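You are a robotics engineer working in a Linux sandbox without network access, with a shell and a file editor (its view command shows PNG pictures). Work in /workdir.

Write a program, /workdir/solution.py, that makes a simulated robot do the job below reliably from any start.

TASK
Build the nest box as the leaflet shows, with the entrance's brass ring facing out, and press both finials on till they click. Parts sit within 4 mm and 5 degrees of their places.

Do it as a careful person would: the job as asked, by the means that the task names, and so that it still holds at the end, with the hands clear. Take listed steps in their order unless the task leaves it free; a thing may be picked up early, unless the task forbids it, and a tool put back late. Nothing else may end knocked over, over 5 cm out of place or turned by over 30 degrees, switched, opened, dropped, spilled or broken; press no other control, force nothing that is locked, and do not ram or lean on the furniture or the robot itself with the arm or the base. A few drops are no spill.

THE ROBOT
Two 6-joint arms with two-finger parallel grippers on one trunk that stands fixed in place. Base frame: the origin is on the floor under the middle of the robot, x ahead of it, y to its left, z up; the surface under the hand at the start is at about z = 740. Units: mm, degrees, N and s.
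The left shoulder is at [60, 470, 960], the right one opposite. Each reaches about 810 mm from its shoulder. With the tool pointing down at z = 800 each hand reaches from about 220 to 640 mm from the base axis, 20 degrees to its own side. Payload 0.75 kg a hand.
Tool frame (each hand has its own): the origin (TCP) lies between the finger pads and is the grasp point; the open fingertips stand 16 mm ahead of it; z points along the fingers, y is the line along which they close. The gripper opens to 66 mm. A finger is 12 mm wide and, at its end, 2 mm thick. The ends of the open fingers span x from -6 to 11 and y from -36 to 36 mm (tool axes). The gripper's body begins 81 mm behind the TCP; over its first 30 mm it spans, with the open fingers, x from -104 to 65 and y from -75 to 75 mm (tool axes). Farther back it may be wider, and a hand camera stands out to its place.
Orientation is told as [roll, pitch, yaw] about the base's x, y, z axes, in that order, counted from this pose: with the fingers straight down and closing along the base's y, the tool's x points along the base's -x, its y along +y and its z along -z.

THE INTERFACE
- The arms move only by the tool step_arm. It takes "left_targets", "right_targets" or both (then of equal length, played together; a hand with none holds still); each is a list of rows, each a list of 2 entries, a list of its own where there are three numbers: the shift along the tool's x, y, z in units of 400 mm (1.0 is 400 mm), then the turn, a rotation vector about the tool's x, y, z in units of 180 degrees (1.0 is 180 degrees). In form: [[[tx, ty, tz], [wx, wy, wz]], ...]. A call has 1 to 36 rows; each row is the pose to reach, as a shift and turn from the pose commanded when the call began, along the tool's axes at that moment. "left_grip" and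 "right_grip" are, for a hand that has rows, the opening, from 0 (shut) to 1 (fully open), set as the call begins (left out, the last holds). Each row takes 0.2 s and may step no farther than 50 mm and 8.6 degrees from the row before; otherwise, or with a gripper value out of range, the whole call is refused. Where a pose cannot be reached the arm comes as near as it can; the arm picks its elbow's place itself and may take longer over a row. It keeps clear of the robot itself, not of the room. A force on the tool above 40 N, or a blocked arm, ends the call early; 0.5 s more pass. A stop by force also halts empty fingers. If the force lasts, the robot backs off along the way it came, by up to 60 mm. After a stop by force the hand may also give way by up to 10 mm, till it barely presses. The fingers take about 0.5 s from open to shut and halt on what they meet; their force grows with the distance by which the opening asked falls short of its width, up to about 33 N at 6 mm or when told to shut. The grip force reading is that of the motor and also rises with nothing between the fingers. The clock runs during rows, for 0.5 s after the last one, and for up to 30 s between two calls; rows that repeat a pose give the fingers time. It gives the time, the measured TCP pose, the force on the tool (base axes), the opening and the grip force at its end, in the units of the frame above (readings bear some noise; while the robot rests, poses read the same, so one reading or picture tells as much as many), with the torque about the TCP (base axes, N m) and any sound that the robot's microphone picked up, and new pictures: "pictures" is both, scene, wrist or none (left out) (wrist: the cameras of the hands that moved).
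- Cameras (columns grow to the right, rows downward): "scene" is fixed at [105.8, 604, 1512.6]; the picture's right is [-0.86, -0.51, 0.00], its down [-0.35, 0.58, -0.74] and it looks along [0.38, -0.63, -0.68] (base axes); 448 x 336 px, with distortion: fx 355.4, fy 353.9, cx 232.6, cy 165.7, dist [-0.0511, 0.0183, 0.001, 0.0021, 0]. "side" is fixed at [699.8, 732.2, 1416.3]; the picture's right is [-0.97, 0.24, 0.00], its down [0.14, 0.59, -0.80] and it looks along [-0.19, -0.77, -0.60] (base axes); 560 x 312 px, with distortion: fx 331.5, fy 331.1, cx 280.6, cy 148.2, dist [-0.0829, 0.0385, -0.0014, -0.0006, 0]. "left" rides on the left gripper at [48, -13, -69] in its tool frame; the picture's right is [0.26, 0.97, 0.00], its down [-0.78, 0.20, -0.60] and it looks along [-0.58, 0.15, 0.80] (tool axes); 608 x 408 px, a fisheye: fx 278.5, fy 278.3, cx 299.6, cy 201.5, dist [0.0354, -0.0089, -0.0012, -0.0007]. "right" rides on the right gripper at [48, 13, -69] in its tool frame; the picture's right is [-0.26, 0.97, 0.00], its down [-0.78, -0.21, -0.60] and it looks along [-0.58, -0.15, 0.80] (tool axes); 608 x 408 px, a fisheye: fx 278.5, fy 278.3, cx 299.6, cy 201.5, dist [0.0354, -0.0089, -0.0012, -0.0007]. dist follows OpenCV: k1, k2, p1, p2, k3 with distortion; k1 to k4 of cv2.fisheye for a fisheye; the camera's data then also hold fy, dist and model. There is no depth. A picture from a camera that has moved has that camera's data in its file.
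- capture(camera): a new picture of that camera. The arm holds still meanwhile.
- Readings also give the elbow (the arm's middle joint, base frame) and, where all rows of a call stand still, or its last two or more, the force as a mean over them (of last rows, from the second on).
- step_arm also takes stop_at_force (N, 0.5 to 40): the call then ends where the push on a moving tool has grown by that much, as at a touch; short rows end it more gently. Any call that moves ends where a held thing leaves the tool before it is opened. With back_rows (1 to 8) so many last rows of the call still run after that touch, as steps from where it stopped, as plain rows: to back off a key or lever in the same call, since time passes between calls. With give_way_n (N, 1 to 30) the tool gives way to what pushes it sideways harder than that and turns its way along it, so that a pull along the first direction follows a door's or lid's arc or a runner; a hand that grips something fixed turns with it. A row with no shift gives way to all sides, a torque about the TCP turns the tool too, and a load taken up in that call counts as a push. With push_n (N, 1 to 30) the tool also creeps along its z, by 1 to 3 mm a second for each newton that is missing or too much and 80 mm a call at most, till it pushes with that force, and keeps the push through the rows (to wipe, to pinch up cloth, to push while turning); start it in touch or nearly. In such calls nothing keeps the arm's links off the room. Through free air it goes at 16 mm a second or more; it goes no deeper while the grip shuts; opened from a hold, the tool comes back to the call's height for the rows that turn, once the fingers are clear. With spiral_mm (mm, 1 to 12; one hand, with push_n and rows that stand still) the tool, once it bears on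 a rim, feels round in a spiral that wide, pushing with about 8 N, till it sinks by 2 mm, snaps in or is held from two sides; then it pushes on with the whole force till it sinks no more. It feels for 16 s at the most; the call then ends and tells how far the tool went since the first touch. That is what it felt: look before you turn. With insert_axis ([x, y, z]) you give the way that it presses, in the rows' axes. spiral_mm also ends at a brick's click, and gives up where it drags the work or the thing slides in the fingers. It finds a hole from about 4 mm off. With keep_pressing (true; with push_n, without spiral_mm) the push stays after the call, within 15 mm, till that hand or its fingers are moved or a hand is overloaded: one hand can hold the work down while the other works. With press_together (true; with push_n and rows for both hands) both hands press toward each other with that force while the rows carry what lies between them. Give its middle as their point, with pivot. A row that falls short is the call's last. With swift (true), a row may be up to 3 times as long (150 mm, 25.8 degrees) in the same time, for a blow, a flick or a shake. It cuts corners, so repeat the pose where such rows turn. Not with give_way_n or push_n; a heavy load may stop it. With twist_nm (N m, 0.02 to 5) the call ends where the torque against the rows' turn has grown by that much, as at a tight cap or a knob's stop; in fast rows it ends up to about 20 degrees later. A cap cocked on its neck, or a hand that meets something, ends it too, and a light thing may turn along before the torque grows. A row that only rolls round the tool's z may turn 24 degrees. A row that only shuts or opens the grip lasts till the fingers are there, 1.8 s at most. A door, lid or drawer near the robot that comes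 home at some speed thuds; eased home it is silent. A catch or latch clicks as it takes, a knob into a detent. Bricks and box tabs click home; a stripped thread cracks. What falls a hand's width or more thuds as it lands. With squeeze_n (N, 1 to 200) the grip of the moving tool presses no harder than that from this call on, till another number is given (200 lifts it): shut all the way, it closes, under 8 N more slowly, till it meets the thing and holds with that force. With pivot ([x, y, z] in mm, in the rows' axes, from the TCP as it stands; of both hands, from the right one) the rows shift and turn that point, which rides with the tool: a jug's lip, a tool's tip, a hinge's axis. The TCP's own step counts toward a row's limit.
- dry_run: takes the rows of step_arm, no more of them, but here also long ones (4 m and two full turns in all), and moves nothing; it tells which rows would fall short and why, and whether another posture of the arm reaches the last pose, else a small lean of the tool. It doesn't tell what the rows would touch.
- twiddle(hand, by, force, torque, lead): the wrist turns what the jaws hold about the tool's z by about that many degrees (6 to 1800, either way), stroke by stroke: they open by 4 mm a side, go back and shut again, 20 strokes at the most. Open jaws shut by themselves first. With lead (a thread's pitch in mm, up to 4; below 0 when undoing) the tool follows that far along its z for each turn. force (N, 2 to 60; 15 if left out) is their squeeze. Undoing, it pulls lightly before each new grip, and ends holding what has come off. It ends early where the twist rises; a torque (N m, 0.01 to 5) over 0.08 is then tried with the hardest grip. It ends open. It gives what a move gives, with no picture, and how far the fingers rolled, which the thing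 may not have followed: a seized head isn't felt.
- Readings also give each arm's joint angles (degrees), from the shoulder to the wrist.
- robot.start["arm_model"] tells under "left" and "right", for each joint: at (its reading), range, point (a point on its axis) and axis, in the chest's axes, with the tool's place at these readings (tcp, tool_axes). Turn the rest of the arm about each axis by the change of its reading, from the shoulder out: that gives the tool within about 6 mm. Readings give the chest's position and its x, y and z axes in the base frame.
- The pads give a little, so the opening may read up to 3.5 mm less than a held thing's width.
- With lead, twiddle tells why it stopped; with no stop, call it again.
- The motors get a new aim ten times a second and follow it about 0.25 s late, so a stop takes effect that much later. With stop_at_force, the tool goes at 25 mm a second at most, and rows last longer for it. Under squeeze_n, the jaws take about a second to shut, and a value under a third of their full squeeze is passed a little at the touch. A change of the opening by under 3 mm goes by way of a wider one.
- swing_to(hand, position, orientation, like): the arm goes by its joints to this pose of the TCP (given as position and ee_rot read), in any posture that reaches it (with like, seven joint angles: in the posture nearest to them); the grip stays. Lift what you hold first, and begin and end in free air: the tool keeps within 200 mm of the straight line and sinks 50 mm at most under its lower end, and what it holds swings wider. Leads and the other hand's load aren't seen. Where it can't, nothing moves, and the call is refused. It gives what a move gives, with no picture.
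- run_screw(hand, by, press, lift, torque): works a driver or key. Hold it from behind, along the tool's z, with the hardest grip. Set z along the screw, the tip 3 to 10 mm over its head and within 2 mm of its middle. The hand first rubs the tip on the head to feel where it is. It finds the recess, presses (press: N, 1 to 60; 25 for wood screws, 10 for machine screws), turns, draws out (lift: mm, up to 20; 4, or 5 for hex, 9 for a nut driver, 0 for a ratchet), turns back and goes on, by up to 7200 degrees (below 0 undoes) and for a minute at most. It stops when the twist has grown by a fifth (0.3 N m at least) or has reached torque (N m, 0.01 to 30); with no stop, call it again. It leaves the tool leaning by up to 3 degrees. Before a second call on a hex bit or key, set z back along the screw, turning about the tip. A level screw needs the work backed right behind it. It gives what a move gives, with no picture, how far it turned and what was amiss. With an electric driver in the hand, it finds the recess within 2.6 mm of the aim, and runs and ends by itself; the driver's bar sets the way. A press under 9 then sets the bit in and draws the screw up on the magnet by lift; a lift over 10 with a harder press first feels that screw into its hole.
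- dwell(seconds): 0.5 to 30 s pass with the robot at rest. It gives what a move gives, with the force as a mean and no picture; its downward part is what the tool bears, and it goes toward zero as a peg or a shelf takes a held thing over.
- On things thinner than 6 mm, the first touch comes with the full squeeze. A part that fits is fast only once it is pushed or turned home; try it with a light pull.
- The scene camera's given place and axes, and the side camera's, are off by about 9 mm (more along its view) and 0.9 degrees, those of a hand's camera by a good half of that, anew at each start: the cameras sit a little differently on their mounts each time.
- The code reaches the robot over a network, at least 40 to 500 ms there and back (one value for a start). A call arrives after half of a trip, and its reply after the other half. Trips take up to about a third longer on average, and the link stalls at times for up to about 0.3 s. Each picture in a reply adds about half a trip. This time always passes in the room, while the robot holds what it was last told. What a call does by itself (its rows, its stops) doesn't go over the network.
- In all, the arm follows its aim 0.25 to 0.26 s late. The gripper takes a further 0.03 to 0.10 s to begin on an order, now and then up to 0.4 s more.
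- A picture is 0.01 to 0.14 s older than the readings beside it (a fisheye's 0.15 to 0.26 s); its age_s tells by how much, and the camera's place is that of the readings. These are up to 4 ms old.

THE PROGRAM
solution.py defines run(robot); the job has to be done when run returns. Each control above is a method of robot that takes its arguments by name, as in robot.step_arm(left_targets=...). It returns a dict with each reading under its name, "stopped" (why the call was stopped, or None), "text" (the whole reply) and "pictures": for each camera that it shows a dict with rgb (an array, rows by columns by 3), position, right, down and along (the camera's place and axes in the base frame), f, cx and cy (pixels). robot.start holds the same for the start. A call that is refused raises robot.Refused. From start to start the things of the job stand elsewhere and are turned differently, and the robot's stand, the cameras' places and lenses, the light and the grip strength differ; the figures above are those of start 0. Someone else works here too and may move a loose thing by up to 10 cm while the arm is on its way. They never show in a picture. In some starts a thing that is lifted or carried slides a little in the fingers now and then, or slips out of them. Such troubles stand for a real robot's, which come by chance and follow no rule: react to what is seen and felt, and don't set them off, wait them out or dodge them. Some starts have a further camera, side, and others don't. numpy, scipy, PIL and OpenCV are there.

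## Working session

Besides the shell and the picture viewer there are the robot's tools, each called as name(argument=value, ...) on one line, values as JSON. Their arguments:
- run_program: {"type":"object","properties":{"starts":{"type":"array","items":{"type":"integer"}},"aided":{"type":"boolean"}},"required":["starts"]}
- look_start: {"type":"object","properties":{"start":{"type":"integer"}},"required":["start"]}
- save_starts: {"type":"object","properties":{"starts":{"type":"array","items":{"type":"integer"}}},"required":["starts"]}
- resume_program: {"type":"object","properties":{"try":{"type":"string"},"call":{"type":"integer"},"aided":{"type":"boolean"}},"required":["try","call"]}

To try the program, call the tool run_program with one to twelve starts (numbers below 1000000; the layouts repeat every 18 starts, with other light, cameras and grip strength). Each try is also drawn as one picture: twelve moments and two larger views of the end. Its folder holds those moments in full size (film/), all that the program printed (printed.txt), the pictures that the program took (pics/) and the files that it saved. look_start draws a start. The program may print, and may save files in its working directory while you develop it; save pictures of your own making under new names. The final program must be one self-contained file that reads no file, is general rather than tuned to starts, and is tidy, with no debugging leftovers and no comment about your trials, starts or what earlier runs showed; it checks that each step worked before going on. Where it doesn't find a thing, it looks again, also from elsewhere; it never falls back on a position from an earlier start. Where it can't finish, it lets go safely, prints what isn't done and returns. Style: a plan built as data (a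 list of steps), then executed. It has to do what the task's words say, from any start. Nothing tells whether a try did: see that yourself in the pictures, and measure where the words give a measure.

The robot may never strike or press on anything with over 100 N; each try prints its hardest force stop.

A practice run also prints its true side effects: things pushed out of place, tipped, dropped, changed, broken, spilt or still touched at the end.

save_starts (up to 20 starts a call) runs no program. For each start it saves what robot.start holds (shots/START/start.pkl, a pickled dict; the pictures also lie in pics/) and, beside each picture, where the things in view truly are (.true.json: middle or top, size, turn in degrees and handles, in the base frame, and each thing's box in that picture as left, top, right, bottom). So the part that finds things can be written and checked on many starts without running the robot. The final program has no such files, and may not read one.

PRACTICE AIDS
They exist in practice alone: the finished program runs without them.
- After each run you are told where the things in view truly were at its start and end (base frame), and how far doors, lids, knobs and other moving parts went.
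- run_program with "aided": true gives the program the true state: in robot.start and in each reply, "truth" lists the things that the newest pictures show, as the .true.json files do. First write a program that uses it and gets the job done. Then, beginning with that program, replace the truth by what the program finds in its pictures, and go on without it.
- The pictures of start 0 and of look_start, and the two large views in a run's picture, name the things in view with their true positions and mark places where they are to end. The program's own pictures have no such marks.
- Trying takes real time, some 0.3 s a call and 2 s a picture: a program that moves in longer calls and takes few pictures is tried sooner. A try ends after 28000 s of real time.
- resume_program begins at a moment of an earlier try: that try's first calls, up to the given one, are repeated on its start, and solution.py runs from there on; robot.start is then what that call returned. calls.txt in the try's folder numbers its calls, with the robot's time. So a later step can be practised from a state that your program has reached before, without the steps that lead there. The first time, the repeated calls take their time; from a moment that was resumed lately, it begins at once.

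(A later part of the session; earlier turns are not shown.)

```bash
cd /workdir; cat src/h_grips.py src/i_skills.py
```

```text
# ---------------------------------------------------------------- grips and places

X, Y = np.eye(3)[:2]
PAD = np.array([3.0, 0.0, 8.0])


class Grip:
    """The tool's pose in a part's frame. A loose grip will only do to bring the part nearer."""

    def __init__(self, T, width, price, loose, spare):
        self.T, self.width, self.price, self.loose = T, width, price, loose
        self.open, self.loosed = min(OPEN, width + spare), width + 8


def pinches(point, closing, ahead, tilts, width, price=0.0, loose=False, spare=16):
    grips = []
    for tilt, y in itertools.product(tilts, (closing, -closing)):
        z = turn(closing * tilt) @ ahead
        T = pose(point, np.array([np.cross(y, z), y, z]).T) @ pose(-PAD)
        grips.append(Grip(T, width, price + (tilt / 40) ** 2, loose, spare))
    return grips


def around(point, tilts, width, **how):
    return [g for yaw in range(0, 360, 15) for g in pinches(point, rz(yaw) @ Y, -UP, tilts, width, **how)]


TILTS = (0, 12, -12, 24, -24, 36, -36, 48, -48, 60, -60, 72, -72)
WALL_GRIPS = [g for x, z in itertools.product((0, 16, -16), (119, 127))
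              for g in pinches((x, 0, z), Y, -UP, TILTS, 8, abs(x) / 20 + (z - 119) / 8)]
GRIPS = {
    'post': [g for closing in (X, Y) for g in pinches((0, 0, 106), closing, -UP, TILTS, 28)],
    'wall': WALL_GRIPS, 'entrance': WALL_GRIPS,
    'gable': pinches((0, 0, 42), Y, -UP, TILTS, 24) + around((0, 0, 84), (20, 40, 60), 7.7, price=3, loose=True),
    'roof': [g for end, z in itertools.product((1, -1), (25, 55, 85))
             for g in pinches((-79 * end, 0, z), Y, end * X, TILTS, 10, 3 + abs(z - 55) / 60)]
    + [g for end, inset in itertools.product((1, -1), (2, 12))
       for g in pinches((0, 0, 55 + end * (55 - inset)), Y, -end * UP, TILTS, 10, 1 - inset / 12)],
    'ridge': [g for x in (0, 25, -25, 65, -65)
              for g in pinches((x, 0, 14), Y, -UP, TILTS, 46, (x / 25) ** 2, loose=abs(x) > 30)],
    'finial': around((0, 0, 13), (0, 15, 30, 45, 60), 22),
    'perch': pinches((-19, 0, 4), Y, -UP, (-14, -24, -36), 13.2)
    + pinches((-19, 0, 4), Y, -UP, (0, 18, 36, -50), 13.2, loose=True),
    'floor': [g for quarter, y in itertools.product(range(0, 360, 90), (PITCH, -PITCH))
              for g in pinches(rz(quarter) @ [72, y, 18], rz(quarter) @ X, -UP, (0, 12, -12, 24, -24), 16, spare=8)],
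}
HALF_TURN = [np.eye(4), pose(R=rz(180))]
SAME = {
    'floor': [np.eye(4)], 'post': [np.eye(4)], 'entrance': [np.eye(4)], 'wall': HALF_TURN, 'gable': HALF_TURN,
    'ridge': HALF_TURN, 'roof': HALF_TURN + [pose((0, 0, 110), rx(180)) @ T for T in HALF_TURN],
    'finial': [pose(R=rz(a)) for a in range(0, 360, 15)], 'perch': [pose(R=rx(a)) for a in range(0, 360, 15)],
}


class Place:
    """Where a part sits in the floor board's frame. It goes in along axis by depth; its points meet parts of the
    kind onto."""

    def __init__(self, kind, T, axis, depth, points, onto):
        self.kind, self.T, self.axis, self.depth, self.onto = kind, T, unit(axis), depth, onto
        self.mouth = apply(T, points) - self.axis * depth

    def at(self, out):
        return shifted(self.T, -self.axis * out)

    def frame(self, world):
        """The floor board's pose, bent to suit where the mating parts truly stand."""
        floor = world.of_kind('floor')[0]
        mates = [body for body in world.of_kind(self.onto) if body.home is not None]
        if not mates:
            return floor.pose()
        mates = [min(mates, key=lambda body: norm(apply(body.home, body.shape.middle) - p)) for p in self.mouth]
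        found = np.array([apply(mate.local @ inv(mate.home), p) for mate, p in zip(mates, self.mouth)])
        R = turn(np.degrees(np.cross(unit(self.mouth[-1] - self.mouth[0]), unit(found[-1] - found[0]))))
        return floor.pose() @ pose(found.mean(0), R) @ pose(-self.mouth.mean(0))


def post_place(x, y):
    return Place('post', pose((x * PITCH, y * PITCH, 18), rz(math.degrees(math.atan2(y, x)) + 135)), -UP, 16,
                 [(0, 0, -16)], None)


def wall_place(kind, yaw):
    return Place(kind, pose(R=rz(yaw)) @ pose((0, -PITCH, 18)), -UP, 140, [(46, 0, 0), (-46, 0, 0)], 'post')


def gable_place(x):
    return Place('gable', pose((x * PITCH, 0, 158), rz(90)), -UP, 12, [(PITCH, 0, 0), (-PITCH, 0, 0)], 'post')


def roof_place(y):
    out, up = unit([0, y, 1]), unit([0, -y, 1])
    T = pose([0, y * 53.9, 190.1] + 5 * out - 55 * up, np.array([np.cross(out, up), out, up]).T)
    return Place('roof', T, -out, 15, [(PITCH, -5, 55), (-PITCH, -5, 55)], 'gable')


def finial_place(x):
    return Place('finial', pose((x * PITCH, 0, 251)), -UP, 10, [(0, 0, 0)], 'gable')


PERCH_PLACE = Place('perch', pose((-60, 0, 78)), X, 16, [(16, 0, 0)], 'entrance')
RIDGE_PLACE = Place('ridge', pose((0, 0, 229)), -UP, 32, [(PITCH, 0, 0), (-PITCH, 0, 0)], 'gable')
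REACH_BACK, LIFT, HOVER = 50.0, 40.0, 4.5


def backed(T, part=1.0):
    """Where the hand waits before it takes the grip T, and where it goes after letting go."""
    T = np.array(T)
    way = unit(0.6 * UP - T[..., :3, 2])
    T[..., :3, 3] += part * REACH_BACK * way
    return T


class Station:
    """Where a hand takes or leaves a part. Each of the ways is a row of the part's poses that ends at rest."""

    def __init__(self, world, part, ways, tight=False):
        self.world, self.part, self.ways, self.tight = world, part, np.array(ways), tight
        self.grips, self.known, self.rooms = GRIPS[part.kind], {}, {}
        tools = self.ways[:, ::-1, None] @ np.array([grip.T for grip in self.grips])
        self.tools = np.concatenate([tools, backed(tools[:, :1], 0.4), backed(tools[:, :1])], 1)
        self.price = {arm: arm.strain(self.tools).max(1) for arm in world.arms}

    def fits(self, arm, T, width):
        if arm not in self.rooms:
            self.rooms[arm] = Room(self.world, arm, [self.part], with_other=False)
        room, hand = self.rooms[arm], arm.hand(T, width)
        return room.gap(hand[:2], 2.0, 0.8) >= 0.8 and room.gap(hand[2:] + arm.links(arm.solve(T)), 9.0, 8.0) >= 8

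    def free(self, arm, way, number):
        """Whether the arm and its hand are clear of everything with this grip."""
        if (arm, way, number) not in self.known:
            grip = self.grips[number]
            width = grip.loosed if self.tight else grip.open
            self.known[arm, way, number] = all(self.fits(arm, T, width) for T in self.tools[way, :, number])
        return self.known[arm, way, number]


def resting(world, part, T):
    return Station(world, part, [[shifted(T, UP * LIFT) @ same, T @ same] for same in SAME[part.kind]])


def seat(world, part, place, frame):
    outs = (place.depth + HOVER + RUN, place.depth / 2, 0)
    return Station(world, part, [[frame @ place.at(out) @ same for out in outs] for same in SAME[part.kind]], True)


Move = collections.namedtuple('Move', 'price part arm grip way')


def prices(source, target, loose):
    extra = [grip.price if loose or not grip.loose else np.inf for grip in source.grips]
    return np.array([source.price[arm][0] + target.price[arm] + extra for arm in source.world.arms])


def cheapest(source, target, loose=False, limit=1000):
    """The best move from source to target in one grip, or None."""
    total = prices(source, target, loose)
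    for index in np.argsort(total, None)[:min(limit, np.isfinite(total).sum())]:
        side, way, number = np.unravel_index(index, total.shape)
        arm = source.world.arms[side]
        if source.free(arm, 0, number) and target.free(arm, way, number):
            return Move(total[side, way, number], source.part, arm, source.grips[number], way)
    return None


# ---------------------------------------------------------------- room on the table

LYING = {'perch': 6.6, 'gable': 0.0, 'ridge': 0.0, 'finial': 0.0}
SITE = np.array([365.0, 35.0])


def footprint(shape, *poses):
    return cv2.convexHull(np.vstack([apply(T, shape.corners)[:, :2] for T in poses]).astype(np.float32))[:, 0]


def apart(a, b):
    """About how far two convex outlines lie apart; below 0 where they overlap."""
    ways = unit(np.vstack([np.roll(outline, 1, 0) - outline for outline in (a, b)])[:, ::-1] * [1, -1])
    a, b = a @ ways.T, b @ ways.T
    return np.maximum(a.min(0) - b.max(0), b.min(0) - a.max(0)).max()


def on_table(world, outline, margin):
    return all(cv2.pointPolygonTest(world.table, (float(x), float(y)), True) >= margin for x, y in outline)


def site_for(world):
    """Where both arms can work on the floor board, and it has few things in its way."""
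    floor, best = world.of_kind('floor')[0], (math.inf, None)
    outlines = {body: footprint(body.shape, body.pose()) for body in world.bodies if body is not floor}
    for x, y in itertools.product(range(330, 500, 10), range(-40, 121, 10)):
        T = pose((x, y, TABLE))
        there, swept = footprint(floor.shape, T), footprint(floor.shape, floor.pose(), T)
        if on_table(world, there, 2):
            price = (((x, y) - SITE) ** 2 / [900, 400]).sum()
            for body, outline in outlines.items():
                if body.kind in LYING:
                    price += 1.5 * in_way(body, outline, there, swept)
                else:
                    price += max(0.0, 25 - apart(outline, there)) ** 2 / 60 + 100 * (apart(outline, swept) < 0)
            best = min(best, (price, T), key=lambda option: option[0])
    if best[1] is None:
        raise Trouble('no room on the table to build')
    return best[1]


def in_way(body, outline, there, swept):
    return apart(outline, swept) < 12 or apart(outline, there) < (50 if body.kind == 'gable' else 12)


def staging(world, part, place, frame, keep_clear):
    """A move that sets the part down on the table where it can be taken for its place, and that spot."""
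    source, target = resting(world, part, part.pose()), seat(world, part, place, frame)
    others = [footprint(body.shape, body.pose()) for body in world.bodies if body is not part]
    yaws = {'finial': [0], 'perch': [-30, 0, 30]}.get(part.kind, range(0, 180, 30))
    spots = []
    for x, y, yaw in itertools.product(range(280, 541, 30), range(-480, 481, 30), yaws):
        T = pose((x, y, TABLE + LYING[part.kind]), rz(yaw))
        outline = footprint(part.shape, T)
        if on_table(world, outline, 12) and all(apart(outline, area) > 55 for area in keep_clear):
            room = min(apart(outline, other) for other in others)
            if room > 22:
                spots.append((norm(T[:2, 3] - part.middle()[:2]) / 200 + 60 / room, T))
    rated = []
    for price, T in sorted(spots, key=lambda spot: spot[0])[:400:1 if len(SAME[part.kind]) < 5 else 3]:
        spot = resting(world, part, T)
        rated.append((price + prices(source, spot, True).min() + prices(spot, target, False).min(), price, spot, T))
    best = (math.inf, None, None)
    for least, price, spot, T in sorted(rated, key=lambda option: option[0])[:120]:
        if least + 1 >= best[0]:
            break
        first = cheapest(source, spot, True, 200)
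        second = first and cheapest(spot, target, False, 200)
        if second and price + first.price + second.price < best[0]:
            best = (price + first.price + second.price, first, T @ SAME[part.kind][first.way])
    return best
# ---------------------------------------------------------------- handling

FORCES = {'finial': (8, 14, 20, 28), 'perch': (3, 6)}
TAP_DEPTH = 5.0
SLIP = np.array([1.5, 0.3, 1.5, 0.8, 2.0, 0.8])


class Builder(Driver):

    @property
    def floor(self):
        return self.world.of_kind('floor')[0]

    def park(self, arm):
        goal = arm.solve(aim((300, -330 * arm.side, 1090), 25 * arm.side, 15))
        if travel_length(goal - arm.q) > 60:
            self.travel(arm, goal)

    def hold_look(self, arm, slip=1.0):
        """Measures anew how the part lies between the fingers."""
        part = arm.held
        self.world.loosen(part, SLIP * slip, inv(part.local) @ pose(PAD))
        self.look(arm)

    def take(self, arm, part, grip):
        world = self.world
        self.park(world.other(arm))
        self.travel(arm, arm.solve(backed(part.pose() @ grip.T), -2), grip.open)
        self.look(arm)
        goal = part.pose() @ grip.T
        axis = unit(goal[:3, 3] - backed(goal)[:3, 3])
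        self.glide(arm, shifted(goal, -axis * RUN))
        self.glide(arm, goal, 4, trust=0.6)
        for _ in range(3):
            across, along = stray(arm.tool(), goal, apply(goal, PAD), axis)
            note('at grip', across, along)
            if across < 1.5 and abs(along) < 1.5:
                break
            self.run_up(arm, goal, axis, 0.6)
        self.grip(arm, 0)
        note('width', arm.width, self.reply[arm.name + '_finger_force'])
        off = twist_of(inv(grip.T) @ inv(part.pose()) @ arm.tool()) * [1, 0, 1, 0, 1, 0]
        local = inv(grip.T @ nudge(off))
        world.put(part, local, [1.2, 0.6, 1.2, 1, 1.5, 1], arm, inv(local) @ pose(PAD))
        arm.held, arm.grip = part, grip

    def lift(self, arm):
        self.glide(arm, shifted(arm.tool(), UP * LIFT), 7)
        self.hold_look(arm)
        note('lifted', arm.width, arm.held.fit, twist_of(arm.held.local @ arm.grip.T))

    def observe(self, arm, points, distance=170, cost=None, shun=()):
        """Looks at the points from a good place; tells the direction of that view."""
        q = vantage(self.world, arm, points, distance, cost, shun)
        if q is None:
            return None
        self.travel(arm, q, OPEN)
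        self.look(arm)
        return unit(np.atleast_2d(points).mean(0) - arm.camera()[:3, 3])

    def insert(self, arm, place, same):
        world, part, other = self.world, arm.held, self.world.other(arm)

        def goal(out):
            return place.frame(world) @ place.at(out) @ same @ inv(part.local)

        def mouth():
            return apply(place.frame(world), place.mouth)

        def off():
            return stray(arm.tool(), goal(place.depth), mouth(), axis)

        def state():
            return twist_of(inv(place.frame(world) @ place.T) @ part.pose() @ inv(same))

        def come(past, trust):
            self.run_up(arm, goal(place.depth), axis, trust, mouth().mean(0), past)

        axis, views = self.floor.pose()[:3, :3] @ place.axis, []
        self.travel(arm, arm.solve(goal(place.depth + HOVER + RUN), -2))
        self.hold_look(arm)
        note('carried', part.fit, twist_of(part.local @ arm.grip.T), arm.q)
        for attempt in range(12):
            if attempt % 3 == 0:
                view = self.observe(other, mouth() - axis * 8, cost=lambda v: 60 * abs(v @ axis - 0.6), shun=views)
                views += [] if view is None else [view]
                note('observed', part.fit, view, twist_of(inv(self.floor.pose()) @ place.frame(world)))
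            if attempt == 0:
                come(-HOVER - 4, 0.9)
            for k in range(4):
                come(-HOVER, 0.5)
                if off()[0] < 1.5:
                    break
            before = state()
            world.loosen(part, SLIP * 0.3, inv(part.local) @ pose(PAD))
            self.look(other)
            note('  hover', k, before[:3], 'seen', state(), part.fit)
            come(TAP_DEPTH, 0)
            before = state()
            self.hold_look(arm, 2)
            self.look(other)
            note('  tap', before[:3], 'seen', state(), part.fit, 'hand', twist_of(part.local @ arm.grip.T), 'IN' if off()[1] > 2.5 else '--')
            if off()[1] < 2.5:
                come(-HOVER - 4, 0)
                self.hold_look(arm)
                continue
            home, out = goal(0), place.depth - off()[1]
            while out > 0:
                step = min(out + 1, 30)
                self.glide(arm, shifted(home, -axis * (out - step)), 5, shifted(home, -axis * out), trust=0)
                out -= step
                left = miss_of(arm.tool(), home)[:3] @ axis
                note('  in', round(out, 1), round(left, 1), state(), arm.force)
                if left - out > 7:
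                    break
            for force in FORCES.get(place.kind, (8,)):
                self.push(arm, axis * force, mouth().mean(0))
                note('  push', force, state(), arm.force, arm.width)
            self.relax(arm)
            self.hold_look(arm, 2.5)
            self.look(other)
            note('  seated', part.fit, state(), twist_of(part.local @ arm.grip.T))
            if off()[1] > place.depth - 2:
                return True
            self.glide(arm, shifted(arm.tool(), -axis * (off()[1] + HOVER + RUN)), 6)
            self.hold_look(arm)
        return False

    def release(self, arm, holder, width):
        part = arm.held
        self.world.hand_over(part, holder)
        arm.held = None
        self.grip(arm, width)
        self.glide(arm, backed(arm.tool()), 9)
        self.world.loosen(part, [1, 1, 1, 1, 1, 1])
        self.look(arm)

    def choose(self, place):
        """The best move of a part to place; a part that cannot go there in one grip is first set down elsewhere."""
        world = self.world
        for _ in range(3):
            frame = place.frame(world)
            parts = [part for part in world.of_kind(place.kind) if part.home is None]
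            target = seat(world, parts[0], place, frame)
            moves = [cheapest(resting(world, part, part.pose()), target) for part in parts]
            move = min(filter(None, moves), key=lambda move: move.price, default=None)
            if (move and move.price < 9) or place.kind not in LYING:
                break
            area = [footprint(self.floor.shape, frame)]
            price, first, spot = min((staging(world, part, place, frame, area) for part in parts),
                                     key=lambda option: option[0])
            if first is None or (move and move.price < price):
                break
            self.set_down(first, spot)
        if move is None:
            raise Trouble('found no way to take the %s to its place' % place.kind)
        return move

    def fit(self, place):
        price, part, arm, grip, way = self.choose(place)
        same = SAME[place.kind][way]
        note('FIT', place.kind, round(price, 1), arm.name, part.middle(), 'z', (part.pose() @ grip.T)[:3, 2], grip.T[:3, 3])
        origin = part.pose()
        self.take(arm, part, grip)
        self.lift(arm)
        if not self.insert(arm, place, same):
            self.travel(arm, arm.solve(shifted(origin, UP * LIFT) @ inv(part.local), -2))
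            self.glide(arm, origin @ inv(part.local), 4)
            self.release(arm, None, grip.open)
            raise Trouble('not seated')
        self.release(arm, self.floor, grip.loosed)
        part.home = place.T @ same
        note('DONE', part.fit, twist_of(inv(place.T) @ part.local @ inv(same)))

    def set_down(self, move, goal):
        world = self.world
        price, part, arm, grip, _ = move
        note('MOVE', part.kind, arm.name, price, grip.T[:3, 3], part.middle(), goal[:2, 3], yaw_of(goal))
        self.take(arm, part, grip)
        self.lift(arm)
        self.travel(arm, arm.solve(shifted(goal, UP * LIFT) @ inv(part.local), -2))
        self.hold_look(arm)
        self.glide(arm, shifted(goal, UP * 8) @ inv(part.local), 8)
        self.glide(arm, shifted(goal, -UP) @ inv(part.local), 3, trust=0)
        note('down', miss_of(part.pose(), goal))
        self.release(arm, None, grip.open)
        note('MOVED', part.fit, miss_of(part.pose(), goal))
        flat = miss_of(part.pose(), goal) * [1, 1, 0, 0, 0, 1]
        world.put(part, pose(goal[:3, 3] - flat[:3], turn(-flat[3:]) @ goal[:3, :3]), ON_TABLE)

    def prepare(self, places):
        """Clears a site within reach of both arms and draws the floor board there."""
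        world, floor = self.world, self.floor
        site = site_for(world)
        note('SITE', site[:2, 3])
        there, swept = footprint(floor.shape, site), footprint(floor.shape, floor.pose(), site)
        for _ in range(8):
            parts = [part for part in world.of_kind(*LYING)
                     if in_way(part, footprint(part.shape, part.pose()), there, swept)]
            if not parts:
                break
            for part in parts:
                place = next(place for place in places if place.kind == part.kind)
                _, move, spot = staging(world, part, place, site, [swept])
                if move:
                    self.set_down(move, spot)
                    break
            else:
                raise Trouble('found no way to clear the table')
        for _ in range(4):
            miss = miss_of(floor.pose(), site)
            if norm(miss[:3]) < 14 and abs(miss[5]) < 5:
                return
            source = Station(world, floor, [[floor.pose()]])
            for share in (1, 0.6, 0.3):
                goal = blend(floor.pose(), site, share)
                move = cheapest(source, Station(world, floor, [[blend(floor.pose(), goal, 0.5), goal]]))
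                if move:
                    self.drag(move, goal)
                    break
        raise Trouble('the floor board could not be brought within reach')

    def drag(self, move, goal):
        world = self.world
        price, floor, arm, grip, _ = move
        note('DRAG', arm.name, price, grip.T[:3, 3])
        self.take(arm, floor, grip)
        world.hand_over(floor, None)
        self.glide(arm, shifted(goal @ grip.T, UP * 2), 6, trust=0)
        note('dragged', miss_of(arm.tool(), goal @ grip.T), arm.force, arm.width)
        self.relax(arm)
        there = arm.tool() @ inv(grip.T)
        world.put(floor, pose((*there[:2, 3], TABLE), rz(yaw_of(there))), ON_TABLE * [2, 2, 1, 1, 1, 8], None, pose(grip.T[:3, 3]))
        arm.held = None
        self.grip(arm, grip.loosed)
        self.glide(arm, backed(arm.tool()), 9)
        self.look(arm)
        note('floor', floor.fit, twist_of(floor.pose()), twist_of(goal))
```

```bash
cd /workdir/dev; cat lib.py aid.py dbg.py mk.sh e4.py fake.py allfake.sh sum.sh t5.py
```

```text
import os
os.environ.setdefault('OMP_NUM_THREADS','1'); os.environ.setdefault('OPENBLAS_NUM_THREADS','1')
import glob, pickle, json, time, sys, types
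_m=types.ModuleType('sol'); sys.modules['sol']=_m
for _f in sorted(glob.glob('/workdir/src/[a-y]_*.py')): exec(compile(open(_f).read(),_f,'exec'),_m.__dict__)
globals().update({k:v for k,v in _m.__dict__.items() if not k.startswith('__')})
np.set_printoptions(suppress=True,linewidth=200,precision=2)
exec(open('/workdir/dev/aid.py').read())
def start_truth(s):
    seen={}
    for f in glob.glob(f'/workdir/shots/{s%18}/pics/*.true.json'):
        for t in json.load(open(f))['things']: seen[(t['name'],tuple(t['centre']))]=t
    return [seen[k] for k in sorted(seen)]
def save(im,f='/workdir/v/m.png'): cv2.imwrite(f,im[...,::-1])
def grid(ims,cols):
    h=max(i.shape[0] for i in ims);w=max(i.shape[1] for i in ims)
    W=np.zeros((h*((len(ims)+cols-1)//cols),w*cols,3),np.uint8)
    for k,i in enumerate(ims): W[(k//cols)*h:(k//cols)*h+i.shape[0],(k%cols)*w:(k%cols)*w+i.shape[1]]=i
    return W
def load(run): return pickle.load(open(glob.glob(f'/workdir/runs/{run}*/log.pkl')[0],'rb'))
COL=dict(floor=(230,160,70),post=(120,70,30),wall=(220,200,120),entrance=(255,220,0),gable=(240,220,170),roof=(0,160,160),ridge=(255,255,255),finial=(255,0,0),perch=(150,70,30))
def topdown(things,text='',s=.4,extra=()):
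    im=np.full((int(660*s),int(1250*s),3),(70,100,90),np.uint8)
    px=lambda P:np.c_[(625-P[:,1])*s,(830-P[:,0])*s].round().astype(np.int32)
    for y in (470,-470): cv2.circle(im,tuple(px(np.array([[60,y]]))[0].tolist()),int(590*s),(100,130,160),1)
    for k,T in sorted(things,key=lambda t:'rack' not in t[0]):
        cv2.fillConvexPoly(im,cv2.convexHull(px(apply(T,SHAPES[k].corners))),COL.get(k,(170,150,110)))
    for P in extra: cv2.polylines(im,[cv2.convexHull(px(P))],True,(255,0,255),1)
    cv2.putText(im,text,(4,16),0,.5,(255,255,0),1); im[-1]=0; im[:,-1]=0
    return im
def truth_scene(things):
    out=[];posts=[];walls=[];roofs=[]
    for t in things:
        n=t['name'];c=np.array(t['centre'],float);y=t['yaw']
        if 'floor' in n: out.append(['floor',pose(c-[0,0,9],rz(y))])
        elif 'post' in n: out.append(['post',pose(c-[0,0,68],rz(y))]);posts.append(c)
        elif 'wall' in n: out.append(['entrance' if 'entr' in n else 'wall',pose(c-[0,0,69],rz(y))]);walls.append(c)
        elif 'gable' in n: out.append(['gable',pose([c[0],c[1],740],rz(y))])
        elif 'roof' in n: out.append(['roof',pose(c-[0,0,55],rz(y))]);roofs.append(c)
        elif 'ridge' in n: out.append(['ridge',pose([c[0],c[1],740],rz(y))])
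        elif 'finial' in n: out.append(['finial',pose([c[0],c[1],740])])
        elif 'perch' in n: out.append(['perch',pose([c[0],c[1],746.6],rz(y+90))@pose([9,0,0])])
    if len(posts)==4: out.append(['post rack',pose([*np.mean(posts,0)[:2],740])])
    if len(walls)==4: out.append(['wall rack',pose([*np.mean(walls,0)[:2],740])])
    if len(roofs)==2: out.append(['roof rack',pose([*np.mean(roofs,0)[:2],740],rz(-3))])
    return out
def seed(world,things):
    for k,T in truth_scene(things):
        d=np.array([.7,.7,.3,.5,.5,1]) if k in('post','wall','entrance','roof','perch') else ON_TABLE*.7
        world.add(k,T,d)
def overlay(world,arm,shot,z=1.5,text=''):
    im=cv2.resize(shot.rgb,None,fx=z,fy=z,interpolation=cv2.INTER_CUBIC)
    for b,t in world.traces(arm,shot,[0,1]+world.bodies,0.016).items():
        col=(0,255,255) if not isinstance(b,Body) else (0,255,0) if b.fit>=.5 else (255,0,255)
        for u,v in t.pixels: cv2.circle(im,(int((u+.5)*z*4-2),int((v+.5)*z*4-2)),3,col,-1,cv2.LINE_AA,2)
    cv2.putText(im,text,(4,16),0,.5,(255,255,0),1)
    return im
import pickle, time, os
np.set_printoptions(suppress=True,linewidth=200,precision=1)
class Tap:
    def __init__(s,robot): s.r=robot; s.start=robot.start; s.Refused=robot.Refused; s.log=[('start',{},robot.start)]
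    def __getattr__(s,n):
        def f(**kw):
            r=getattr(s.r,n)(**kw); s.log.append((n,kw,r))
            odd=[k for k in r if not k.startswith(('left_','right_','chest','left joints','right joints')) and k not in('time','text','stopped','pictures','truth','taken','stops so far')]
            if r.get('stopped') or odd: note('  !',r.get('stopped'),{k:r[k] for k in odd})
            return r
        return f
def snap(d,arm,name,z=1.5):
    s=d.look(arm); n=len(d.robot.log)-1
    cv2.imwrite(f'o{n:03d}_{name}.png',overlay(d.world,arm,s,z,f'{n} {name}')[...,::-1])
    print('  see',n,name,' '.join(f'{b.kind[:2]}{b.fit*100:.0f}' for b in d.world.bodies if b.seen))
    return s
def keep(d,name):
    w=d.world; st=dict(cov=w.cov,table=getattr(w,"table",None),arms=[{k:v for k,v in a.__dict__.items() if k not in('held','grip')} for a in w.arms],
        bodies=[(b.kind,b.local,None if b.holder is None else b.holder.name if isinstance(b.holder,Arm) else w.bodies.index(b.holder),b.home) for b in w.bodies])
    pickle.dump(st,open(name+'.pkl','wb')); note('KEPT',name,'time',d.reply['time'])
def restore(d,f):
    st=pickle.load(open(f,'rb')); w=d.world
    for a,s in zip(w.arms,st['arms']): a.__dict__.update(s)
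    for k,l,h,p in st['bodies']: w.add(k,l,np.zeros(6)).home=p
    for b,(k,l,h,p) in zip(w.bodies,st['bodies']):
        b.holder=None if h is None else w.arms[h=='right'] if isinstance(h,str) else w.bodies[h]
        if isinstance(h,str): b.holder.held=b
    w.cov=st['cov']; w.table=st['table']; d.call('dwell',seconds=.5)
    for b in w.bodies:
        if b.kind=='floor' or b.holder is not None: w.loosen(b,ON_TABLE if b.kind=='floor' else np.ones(6)*.5)
def note(*a):
    with open('notes.txt','a') as f: print(len(TAP.log)-1,*[round(x,2) if isinstance(x,float) else x for x in a],file=f)
class Dev(Builder):
    def look(d,arm):
        s=Builder.look(d,arm); n=len(d.robot.log)-1
        cv2.imwrite(f'o{n:04d}.jpg',overlay(d.world,arm,s,1.5,f'{n} {arm.name}')[...,::-1])
        bad=[f'{b.kind}:{b.fit*100:.0f}/{b.seen}' for b in d.world.bodies if b.seen>25 and b.fit<.55]
        if bad: note('   poor',*bad)
        return s
def run(robot):
    global TAP
    TAP=Tap(robot); t0=time.time()
    if 'RESUME' in globals():
        TAP.start=pickle.load(open(f'/workdir/runs/{RESUME[0]}/start.pkl','rb')); TAP.log=[('start',{},TAP.start)]
    pickle.dump(TAP.start,open('start.pkl','wb')); d=Dev(TAP)
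    if 'RESUME' in globals(): restore(d,f'/workdir/runs/{RESUME[0]}/{RESUME[1]}.pkl')
    try: experiment(d)
    except Exception as e:
        import traceback; note(traceback.format_exc()); print('FAILED',repr(e))
    finally:
        keep(d,'last'); pickle.dump(TAP.log,open('log.pkl','wb')); print('real',round(time.time()-t0),'cpu',round(time.process_time()))
def begin(d,k):
    w=d.world; L,R=w.arms
    seed(w,pickle.load(open('/workdir/dev/truths.pkl','rb'))[k%18])
    x=w.of_kind('post rack')[0].local[0,3]-225; w.table=np.array([[x,-600],[x+600,-600],[x+600,650],[x,650]],np.float32)
    f=d.floor; f.local=pose(f.local[:3,3],rz((yaw_of(f.local)+45)%90-45))
    for a in w.arms: w.see(a,Shot(d.robot.start['pictures'][a.name]))
    for a in w.arms:
        d.park(w.other(a))
        for T in (aim((430,-150*a.side,1020),40*a.side,15),aim((450,-200*a.side,1020),40*a.side,25,150)):
            d.travel(a,a.solve(T)); d.look(a)
PLACES=[post_place(1,-1),post_place(1,1),post_place(-1,-1),post_place(-1,1),wall_place('wall',90),wall_place('wall',0),wall_place('wall',180),wall_place('entrance',-90),PERCH_PLACE,gable_place(1),gable_place(-1),roof_place(1),roof_place(-1),RIDGE_PLACE,finial_place(1),finial_place(-1)]
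#!/bin/bash
# mk.sh experiment.py : build a development solution
cd /workdir/dev; cat ../src/[a-y]_*.py aid.py dbg.py "$@" > ../solution.py; python -m py_compile ../solution.py
def experiment(d):
    begin(d,int(os.getcwd().split('start')[-1])); d.prepare(PLACES)
    keep(d,'k0')
    for i,p in enumerate(PLACES[:-1]):
        try: d.fit(p)
        except Trouble as e:
            note('TROUBLE',e); print('TROUBLE',p.kind,e)
            if p.kind in('post','gable') or any(a.held for a in d.world.arms): break
        keep(d,f'k{i+1}')
from lib import *
import lib
class Fake:
    """kinematics only; pictures are blank"""
    class Refused(Exception): pass
    def __init__(s,k):
        s.start=pickle.load(open(f'/workdir/shots/{k}/start.pkl','rb')); s.w=World(s.start); s.t=0
        s.cmd={a.name:a.read_pose(s.start) for a in s.w.arms}; s.width={a.name:66. for a in s.w.arms}
    def reply(s):
        from scipy.spatial.transform import Rotation as Rot
        r=dict(time=s.t,stopped=None,text='',pictures={})
        for a in s.w.arms:
            T=s.cmd[a.name]; q=a.solve_plain(T); n=a.name
            r.update({n+'_position':T[:3,3].tolist(),n+'_ee_rot':Rot.from_matrix(T[:3,:3]@DOWN).as_euler('xyz',degrees=True).tolist(),n+'_joint angles':np.insert(q,2,0).tolist(),n+'_gripper_width':s.width[n],n+'_force':[0,0,0],n+'_finger_force':0})
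        return r
    def step_arm(s,**kw):
        for n in s.cmd:
            if n+'_targets' in kw:
                B=s.cmd[n]; assert 1<=len(kw[n+'_targets'])<=36
                for t,w in kw[n+'_targets']:
                    T=B@pose(np.array(t)*400,turn(np.array(w)*180)); d=twist_of(inv(s.cmd[n])@T); assert norm(d[:3])<50 and norm(d[3:])<8.6; s.cmd[n]=T; s.t+=.2
                if n+'_grip' in kw: s.width[n]=kw[n+'_grip']*66
        s.t+=.8; return s.reply()
    def capture(s,camera):
        p=dict(s.start['pictures'][camera]); p['rgb']=p['rgb']*0; return dict(pictures={camera:p})
if __name__=='__main__':
    D='/tmp/fk/start'+sys.argv[1]; os.makedirs(D,exist_ok=True); os.chdir(D)
    g={}; exec(compile(open('/workdir/solution.py').read(),'solution.py','exec'),g); g['FRICTION']*=0; g['STIFFNESS']*=1e4; g['Dev'].look=lambda *a:None; g['World'].see=lambda *a,**k:[]
    g['run'](Fake(int(sys.argv[1])))
#!/bin/bash
cd /workdir/dev; mkdir -p /tmp/fk
printf "%s\n" "$@" | xargs -P2 -I{} sh -c 'python fake.py {} > /tmp/fk/{}.txt 2>&1'
for k in "$@"; do echo -n "$k: "; awk '/SITE/{printf "%s%s%s ",$3,$4,$5} /DRAG/{printf "D%.0f ",$4} / MOVE /{printf "M-%s%.0f ",substr($3,1,2),$5} /FIT/{printf "%s%s%.0f ",substr($3,1,1),toupper(substr($5,1,1)),$4} /KEPT last/{printf "calls %s t %.0f ",$4,$6} /^real/{printf "cpu %s ",$4} /^[A-Za-z]*(Trouble|Error)/{printf "%s",$0} END{print ""}' /tmp/fk/$k.txt; done
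#!/bin/bash
# one line per part: taps and final state
for d in /workdir/runs/$1*; do echo "== $(basename $d)"; awk '/ FIT /{printf "\n%s %s%s%.0f ",$1,$3,toupper(substr($5,1,1)),$4} / MOVE /{printf "\n%s move-%s ",$1,$3} / DRAG /{printf "\n%s drag ",$1} /  tap /{printf "%s",($NF=="IN")?"I":"."} /  seated /{printf "s"} / DONE /{$1="";$2="";printf " %s",$0} /TROUBLE|Error|Trouble|  ! /{printf " <%s>",$0} /KEPT last/{printf "\nend call %s t %s\n",$1,$5}' $d/notes.txt | cut -c1-200| grep .; done
from lib import *
import lib
exec([l for l in open('/workdir/dev/dbg.py') if l.startswith('PLACES')][0])
def state(f):
    st=pickle.load(open(f,'rb')); w=World(pickle.load(open(os.path.dirname(f)+'/start.pkl','rb')))
    for a,s in zip(w.arms,st['arms']): a.__dict__.update(s)
    for k,l,h,p in st['bodies']: w.add(k,l,np.zeros(6)).home=p
    for b,(k,l,h,p) in zip(w.bodies,st['bodies']):
        b.holder=None if h is None else w.arms[h=='right'] if isinstance(h,str) else w.bodies[h]
    w.cov=st['cov']; w.table=st['table']; return w
def who(w,st,arm,way,n):
    g=st.grips[n]; out=set()
    for i,T in enumerate(st.tools[way,:,n]):
        ms=arm.hand(T,g.loosed if st.tight else g.open)+arm.links(arm.solve(T))
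        for nm,(s,M),need in zip(('f','f','palm','upper','fore'),ms,(.8,.8,8,8,8)):
            if apply(M,s.corners)[:,2].min()-TABLE<need: out.add(nm+'-table')
            for b in w.bodies:
                if b is not st.part and gap_between(s,M,b.shape,b.pose(),20)<need: out.add(f'{nm}-{b.kind}')
            if gap_between(s,M,BEAM,np.eye(4),30)<need+10: out.add(nm+'-beam')
    return ','.join(sorted(out))
if __name__=='__main__':
    np.set_printoptions(precision=0)
    w=state(sys.argv[1]); place=PLACES[int(sys.argv[2])]; fr=place.frame(w); print('site',fr[:2,3])
    for part in [p for p in w.of_kind(place.kind) if p.home is None][:int(sys.argv[4]) if len(sys.argv)>4 else 1]:
        src,tg=resting(w,part,part.pose()),seat(w,part,place,fr); tot=prices(src,tg,False); print('part',part.middle(),yaw_of(part.pose()),np.isfinite(tot).sum())
        for idx in np.argsort(tot,None)[:int(sys.argv[3])]:
            s,way,n=np.unravel_index(idx,tot.shape); a=w.arms[s]; g=src.grips[n]
            if np.isfinite(tot[s,way,n]): print(a.name[0],'%.1f'%tot[s,way,n],apply(g.T,PAD),'z',tg.tools[way,0,n][:3,2]*100,'q',a.solve(tg.tools[way,2,n]),'|',who(w,src,a,0,n),'|',who(w,tg,a,way,n))
```

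View /workdir/start0/pics/000_scene.png

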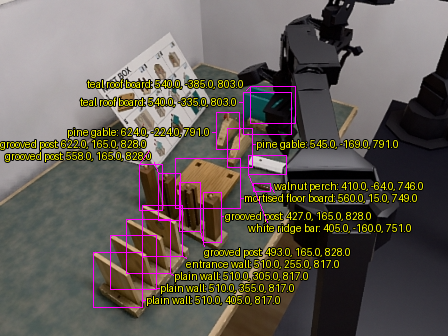

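```bash
cd /workdir; ls runs | tail -30; ls shots; ls shots/0 shots/0/pics; cat runs/015_start2/notes.txt | head -150 | cut -c1-190
```

```text
002_start2
003_start1
004_start1
004_start3
005_start1
006_start15
007_start15
008_start0
008_start1
008_start2
008_start3
008_start4
008_start5
009_start15
010_start15
011_start0
011_start15
011_start17
011_start6
012_start2
013_start0
013_start1
013_start2
013_start3
014_start0
015_start0
015_start15
015_start2
015_start3
0
1
10
11
12
13
14
15
16
17
2
3
4
5
6
7
8
9
shots/0:
pics
start.pkl

shots/0/pics:
000_left.json
000_left.png
000_left.true.json
000_right.json
000_right.png
000_right.true.json
000_scene.json
000_scene.png
000_scene.true.json
000_side.json
000_side.png
000_side.true.json
5    poor roof:45/47
11 SITE [360.  40.]
11 MOVE perch right 0.06 [-16.   0.  12.] [406.7 -39.7 746.4] [ 430. -180.] -30.0
15 at grip 2.15 -1.87
16 at grip 2.15 -0.83
17 at grip 0.62 0.23
18 width 12.0 19.7
20 lifted 12.0 0.75 [-1.2 -0.  -0.3  0.1 -1.2 -0.4]
24   ! stopped in row 11 (right hand): the force on the tool passed its limit at 40 N (the readings are from after the stop); the commanded pose is now the measured one {'stopped in row 11 (
24 down [-12.8 -13.1 -30.2  -3.    3.5  -0.4]
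27    poor perch:25/87
27 MOVED 0.25 [-12.6 -12.9 -29.1  -2.9   3.5  -0.4]
27 DRAG left 0.4 [-72.  53.  26.]
30    poor perch:54/49
32 at grip 3.62 -7.37
33 at grip 4.57 2.26
34 at grip 3.45 0.67
36 width 15.7 20.2
38 dragged [-4.7  0.8 -0.7  0.3  0.7 -0.5] [ 12.5 -13.6  -3.7] 15.7
42 floor 0.98 [365.6  39.9 740.   -0.   -0.    0.7] [360.  40. 740.   0.   0.   0.]
42 KEPT k0 time 110.1
42 FIT post 0.8 left [377.5 214.8 828.2] z [ 0.   0.4 -0.9] [  6.    0.  112.1]
46 at grip 1.14 -0.42
47 width 27.4 20.0
49 lifted 27.4 0.9 [ 0.1  0.5  0.4 -0.5 -0.6 -0. ]
52 carried 0.87 [-0.1  0.5  0.5 -0.5 -0.9 -0. ] [ 46.9  40.5  60.9  20.2  61.7 131.7]
54    poor perch:18/52
54 observed 0.9 [ 0.3  0.7 -0.7] [0. 0. 0. 0. 0. 0.]
57    poor perch:20/53
57   hover 0 [-0.3 -0.7 21.3] seen [ 0.6 -1.6 21.7 -0.5 -0.4 -0.3] 0.96
60    poor perch:18/53
60   tap [ 0.7 -0.9 12. ] seen [-0.2  0.4 12.3  0.4  0.3  0.3] 0.98 hand [ 0.1  0.   0.5  0.3 -0.7  0.2] IN
61   in -1.0 0.5 [-0.   0.3  0.5 -0.1  0.1  0.1] [ 3.8 -3.1  6.6]
62   push 8 [ 0.1 -0.1  0.2 -0.2  0.2  0.2] [ 3.4 -4.7  6.9] 27.4
65    poor perch:16/53
65   seated 1.0 [ 0.1 -0.1  0.1 -0.1  0.1  0.5] [ 0.1 -0.   0.3  0.2 -0.8  0.2]
68 DONE 0.9 [-0.2 -0.3  0.9 -0.1  0.3  0.7]
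68 KEPT k1 time 159.7
68 FIT post 0.0 left [507.6 214.9 828.1] z [ 0.  0. -1.] [  0.   3. 114.]
73 at grip 1.15 -1.0
74 width 27.7 19.7
76 lifted 27.7 0.79 [ 0.1 -0.2  0.5 -0.4  0.7 -0.1]
79 carried 0.85 [-0.2 -0.   1.  -0.6  0.7 -0.4] [ 45.5  36.2  64.1   2.4  79.4 -43.9]
81 observed 0.95 [ 0.5  0.7 -0.4] [0. 0. 0. 0. 0. 0.]
84   hover 0 [-0.4  0.2 19.9] seen [-0.7 -0.5 20.4 -0.2  0.3 -0.1] 0.99
87   tap [-1.1 -1.2 10.1] seen [-0.5 -0.9 10.   0.2 -0.1  0.4] 0.78 hand [-0.2  0.   1.  -0.5  1.  -0.6] IN
88   in -1.0 -0.0 [-0.2 -0.  -0.   0.1  0.2  0.2] [ 6.4 -4.8  9.8]
89   push 8 [-0.4  0.3 -0.2  0.2  0.3  0.2] [ 13.4 -13.1  12.6] 27.2
92   seated 0.87 [-0.6 -1.  -0.7 -0.5  0.3  0. ] [-0.3  0.1  1.  -0.4  1.8 -0.5]
95 DONE 0.81 [-1.7 -0.  -0.7 -0.1  0.7 -0. ]
95 KEPT k2 time 215.3
95 FIT post 0.3 left [442.5 215.  828.1] z [ 0.2  0.  -1. ] [  0.   -1.3 114.4]
100 at grip 0.41 0.1
101 width 27.4 20.0
103 lifted 27.6 0.89 [-0.  -0.  -0.9  0.3 -0.2 -0.1]
105    poor roof:34/44
105 carried 0.89 [-0.1  0.1 -0.8  0.1 -0.3 -0.5] [ 60.4  34.6  68.1   6.7  67.2 -30. ]
108    poor perch:13/35
108 observed 0.94 [-0.2  0.7 -0.7] [0. 0. 0. 0. 0. 0.]
111    poor perch:10/36
111   hover 0 [ 0.   0.3 20.1] seen [-0.3  0.4 20.  -0.1  0.   0.1] 0.96
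114    poor perch:13/34
114   tap [ 1.7 -3.8 15.5] seen [ 2.6  1.2 15.7  2.1 -0.7 -0. ] 0.85 hand [-0.7  0.  -0.9 -0.1  2.5 -0.3] --
118    poor perch:21/32
118   hover 0 [-0.3 -0.4 20.5] seen [-0.8 -0.3 20.4 -0.1  0.2 -0.3] 0.94
121    poor perch:14/32
121   tap [-0.2 -0.6 10.6] seen [ 0.4 -0.7 10.7  0.1 -0.2  0. ] 0.85 hand [-0.7  0.  -1.  -0.7  2.1 -0.4] IN
122   in -1.0 0.1 [ 0.3 -0.8  0.1  0.1 -0.3 -0.1] [ 3.9 -5.4  9.5]
123   push 8 [ 0.5 -1.7  0.1 -0.1 -0.3  0. ] [ 1.2 -1.   9.3] 27.3
126    poor perch:18/32
126   seated 0.77 [ 0.7 -0.5  0.5  0.2 -0.2  0.1] [-0.7  0.  -1.2 -0.7  2.2 -0.5]
129 DONE 0.96 [ 0.2 -0.7 -0.6  0.1 -0.1 -0.3]
129 KEPT k3 time 284.3
129 FIT post 0.3 left [572.3 215.2 827.9] z [ 0.2  0.  -1. ] [  0.    1.3 114.4]
135 at grip 0.28 -0.14
136 width 27.5 19.7
138 lifted 27.5 0.86 [-0.6 -0.2 -0.8  0.1 -0.9  0.3]
140 carried 0.83 [-0.6 -0.1 -0.6  0.3 -0.7  0.6] [ 60.4  18.9  93.9 -10.7  62.4  66.8]
142 observed 0.97 [ 0.1  0.8 -0.6] [0. 0. 0. 0. 0. 0.]
145    poor perch:33/26
145   hover 0 [-0.   1.  20.6] seen [-0.2  1.2 20.7  0.3 -0.4  0.1] 0.98
148    poor perch:27/28
148   tap [ 0.7  0.4 11.5] seen [ 0.6 -0.2 11.2 -0.2 -0.2  1.6] 0.88 hand [-0.9  0.1  0.1  0.1 -0.5 -1.2] IN
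149   in -1.0 1.1 [0.4 0.3 1.1 0.1 0.1 0.1] [ 1.2 -1.7  8.3]
150   push 8 [-1.  -0.7 -0.5 -0.1  0.3  0.3] [-5.   9.4  2.1] 27.5
153    poor perch:15/29
153   seated 0.8 [-0.1 -0.1 -0.1  0.5 -0.2  1.4] [-0.6  0.3 -0.3  0.3 -1.  -2.4]
156 DONE 0.78 [ 0.2 -0.4  0.6  0.1  0.  -0.1]
156 KEPT k4 time 344.9
156 FIT wall 1.2 left [460.3 454.9 817. ] z [-0.4  0.  -0.9] [  6.    0.  125.1]
161 at grip 0.93 -1.39
162 width 7.0 20.1
164 lifted 7.0 0.98 [ 1.   0.   0.6  0.3  0.6 -0.1]
166 carried 0.88 [1.1 0.1 1.4 0.2 0.4 0.1] [ 43.4  30.2  53.   17.7  81.4 133.7]
169    poor perch:42/45
169 observed 0.8 [ 0.8  0.1 -0.5] [-0.  -0.3 -0.3 -0.2 -0.  -0.1]
172    poor perch:35/45
172   hover 0 [ -0.    0.2 143.6] seen [ -0.1  -0.2 144.7  -0.2   0.1   0.3] 0.97
175    poor post:51/380 post:37/296 perch:31/45
175   tap [ -2.9  -2.  140.9] seen [ -1.7   0.7 140.    0.8   0.1  -0.1] 0.97 hand [ 0.8 -0.2  1.2 -0.6 -0.4 -0.1] --
179    poor perch:33/45
179   hover 0 [  1.   -0.4 144.2] seen [  0.9  -0.4 145.4  -0.1   0.    0.1] 0.97
181    poor post:39/54
182    poor post:43/383 post:35/300 perch:37/45
182   tap [ -3.3  -2.8 140.8] seen [ -2.3  -2.5 140.3  -0.2   0.   -0.3] 0.99 hand [ 1.1 -0.1  1.1 -0.1 -0.9 -0. ] --
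186    poor perch:37/45
186   hover 0 [  0.6   0.1 143. ] seen [  1.4  -0.6 144.3  -0.   -0.8  -0.2] 0.97
189    poor perch:42/45
189   tap [ -0.4  -0.9 134.5] seen [ -0.5  -0.3 133.6   0.2  -0.   -0.2] 0.97 hand [ 0.9  0.1  1.3  0.2 -0.9 -0. ] IN
190   in 103.6 104.3 [ -1.5   0.1 104.4  -0.    0.3   0.1] [ 3.4 -1.1  5.2]
191   in 73.6 73.6 [-1.   0.4 73.6 -0.1  0.2 -0.2] [ 3.4 -2.4  5.3]
192   in 43.6 44.6 [-1.6  0.1 44.6 -0.1  0.2 -0.3] [ 2.7 -1.6  6.8]
193   in 13.6 14.9 [-1.   0.6 15.   0.1  0.1  0. ] [ 2.7 -1.8  5.9]
194   in -1.0 0.2 [-0.6  0.8  0.2  0.1  0.1 -0.1] [ 2.8 -1.   6.5]
195   push 8 [-1.   0.7 -0.8  0.   0.3 -0. ] [ 7.6 -6.6  9. ] 7.2
198    poor perch:42/45
198   seated 0.93 [-0.6  0.3 -0.  -0.   0.3  0.3] [ 0.3  0.1  0.1  0.3 -1.  -0.2]
201 DONE 0.84 [-1.1  0.7 -0.6  0.1  0.2  0.1]
201 KEPT k5 time 432.5
201 FIT wall 8.3 left [460.3 405.  817. ] z [-0.4  0.  -0.9] [  6.    0.  125.1]
207 at grip 0.89 -0.83
208 width 7.2 20.1
210 lifted 7.2 0.94 [-0.6  0.   0.4 -0.1  0.3 -0.2]
213    poor perch:29/44
213 carried 0.9 [-0.8  0.   0.3  0.1  0.4 -0.3] [  65.4   42.8   31.7  -21.4   96.9 -118.3]
216    poor perch:41/52
216 observed 0.96 [ 0.3  0.8 -0.6] [-0.1 -0.3 -0.2  0.   0.   0.1]
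221    poor perch:37/52
221   hover 2 [ -1.    0.2 144.1] seen [ -0.6   0.5 144.1   0.3   0.   -0. ] 0.94
223    poor perch:37/44
224    poor perch:37/52
224   tap [  0.    0.2 140.4] seen [ -0.3   0.9 140.1  -0.1  -0.2  -0.4] 0.97 hand [-0.5  0.   0.3  0.2 -0.3 -0.1] --
226    poor perch:34/44
228    poor perch:30/52
228   hover 0 [  0.2   0.1 144.2] seen [ -0.5   0.3 143.9   0.2   0.6   0.1] 0.97
230    poor perch:33/44
231    poor perch:40/52
231   tap [  3.1   0.7 141.1] seen [  2.6   1.4 140.3  -0.1  -0.5  -0.2] 0.97 hand [-0.5  0.1  0.4  0.3 -0.5 -0. ] --
233    poor perch:38/44
235    poor perch:45/52
235   hover 0 [ -0.2   0.4 144.2] seen [ -0.4   0.3 144.5  -0.    0.3  -0.3] 0.71
237    poor perch:34/44
238    poor perch:40/52
238   tap [  2.5   0.9 140.7] seen [  1.8   0.7 140.3  -0.2  -0.4  -0.1] 0.95 hand [-0.5  0.   0.2  0.3 -0.5 -0. ] --
240    poor perch:53/44
242    poor perch:21/34
242 observed 0.98 [-0.6  0.7 -0.5] [-0.1 -0.3 -0.2  0.   0.   0.1]
247    poor perch:15/33
247   hover 3 [ -0.1  -0.6 144.1] seen [ -0.    0.1 144.7   0.1   0.2  -0.2] 0.95
249    poor perch:34/44
```

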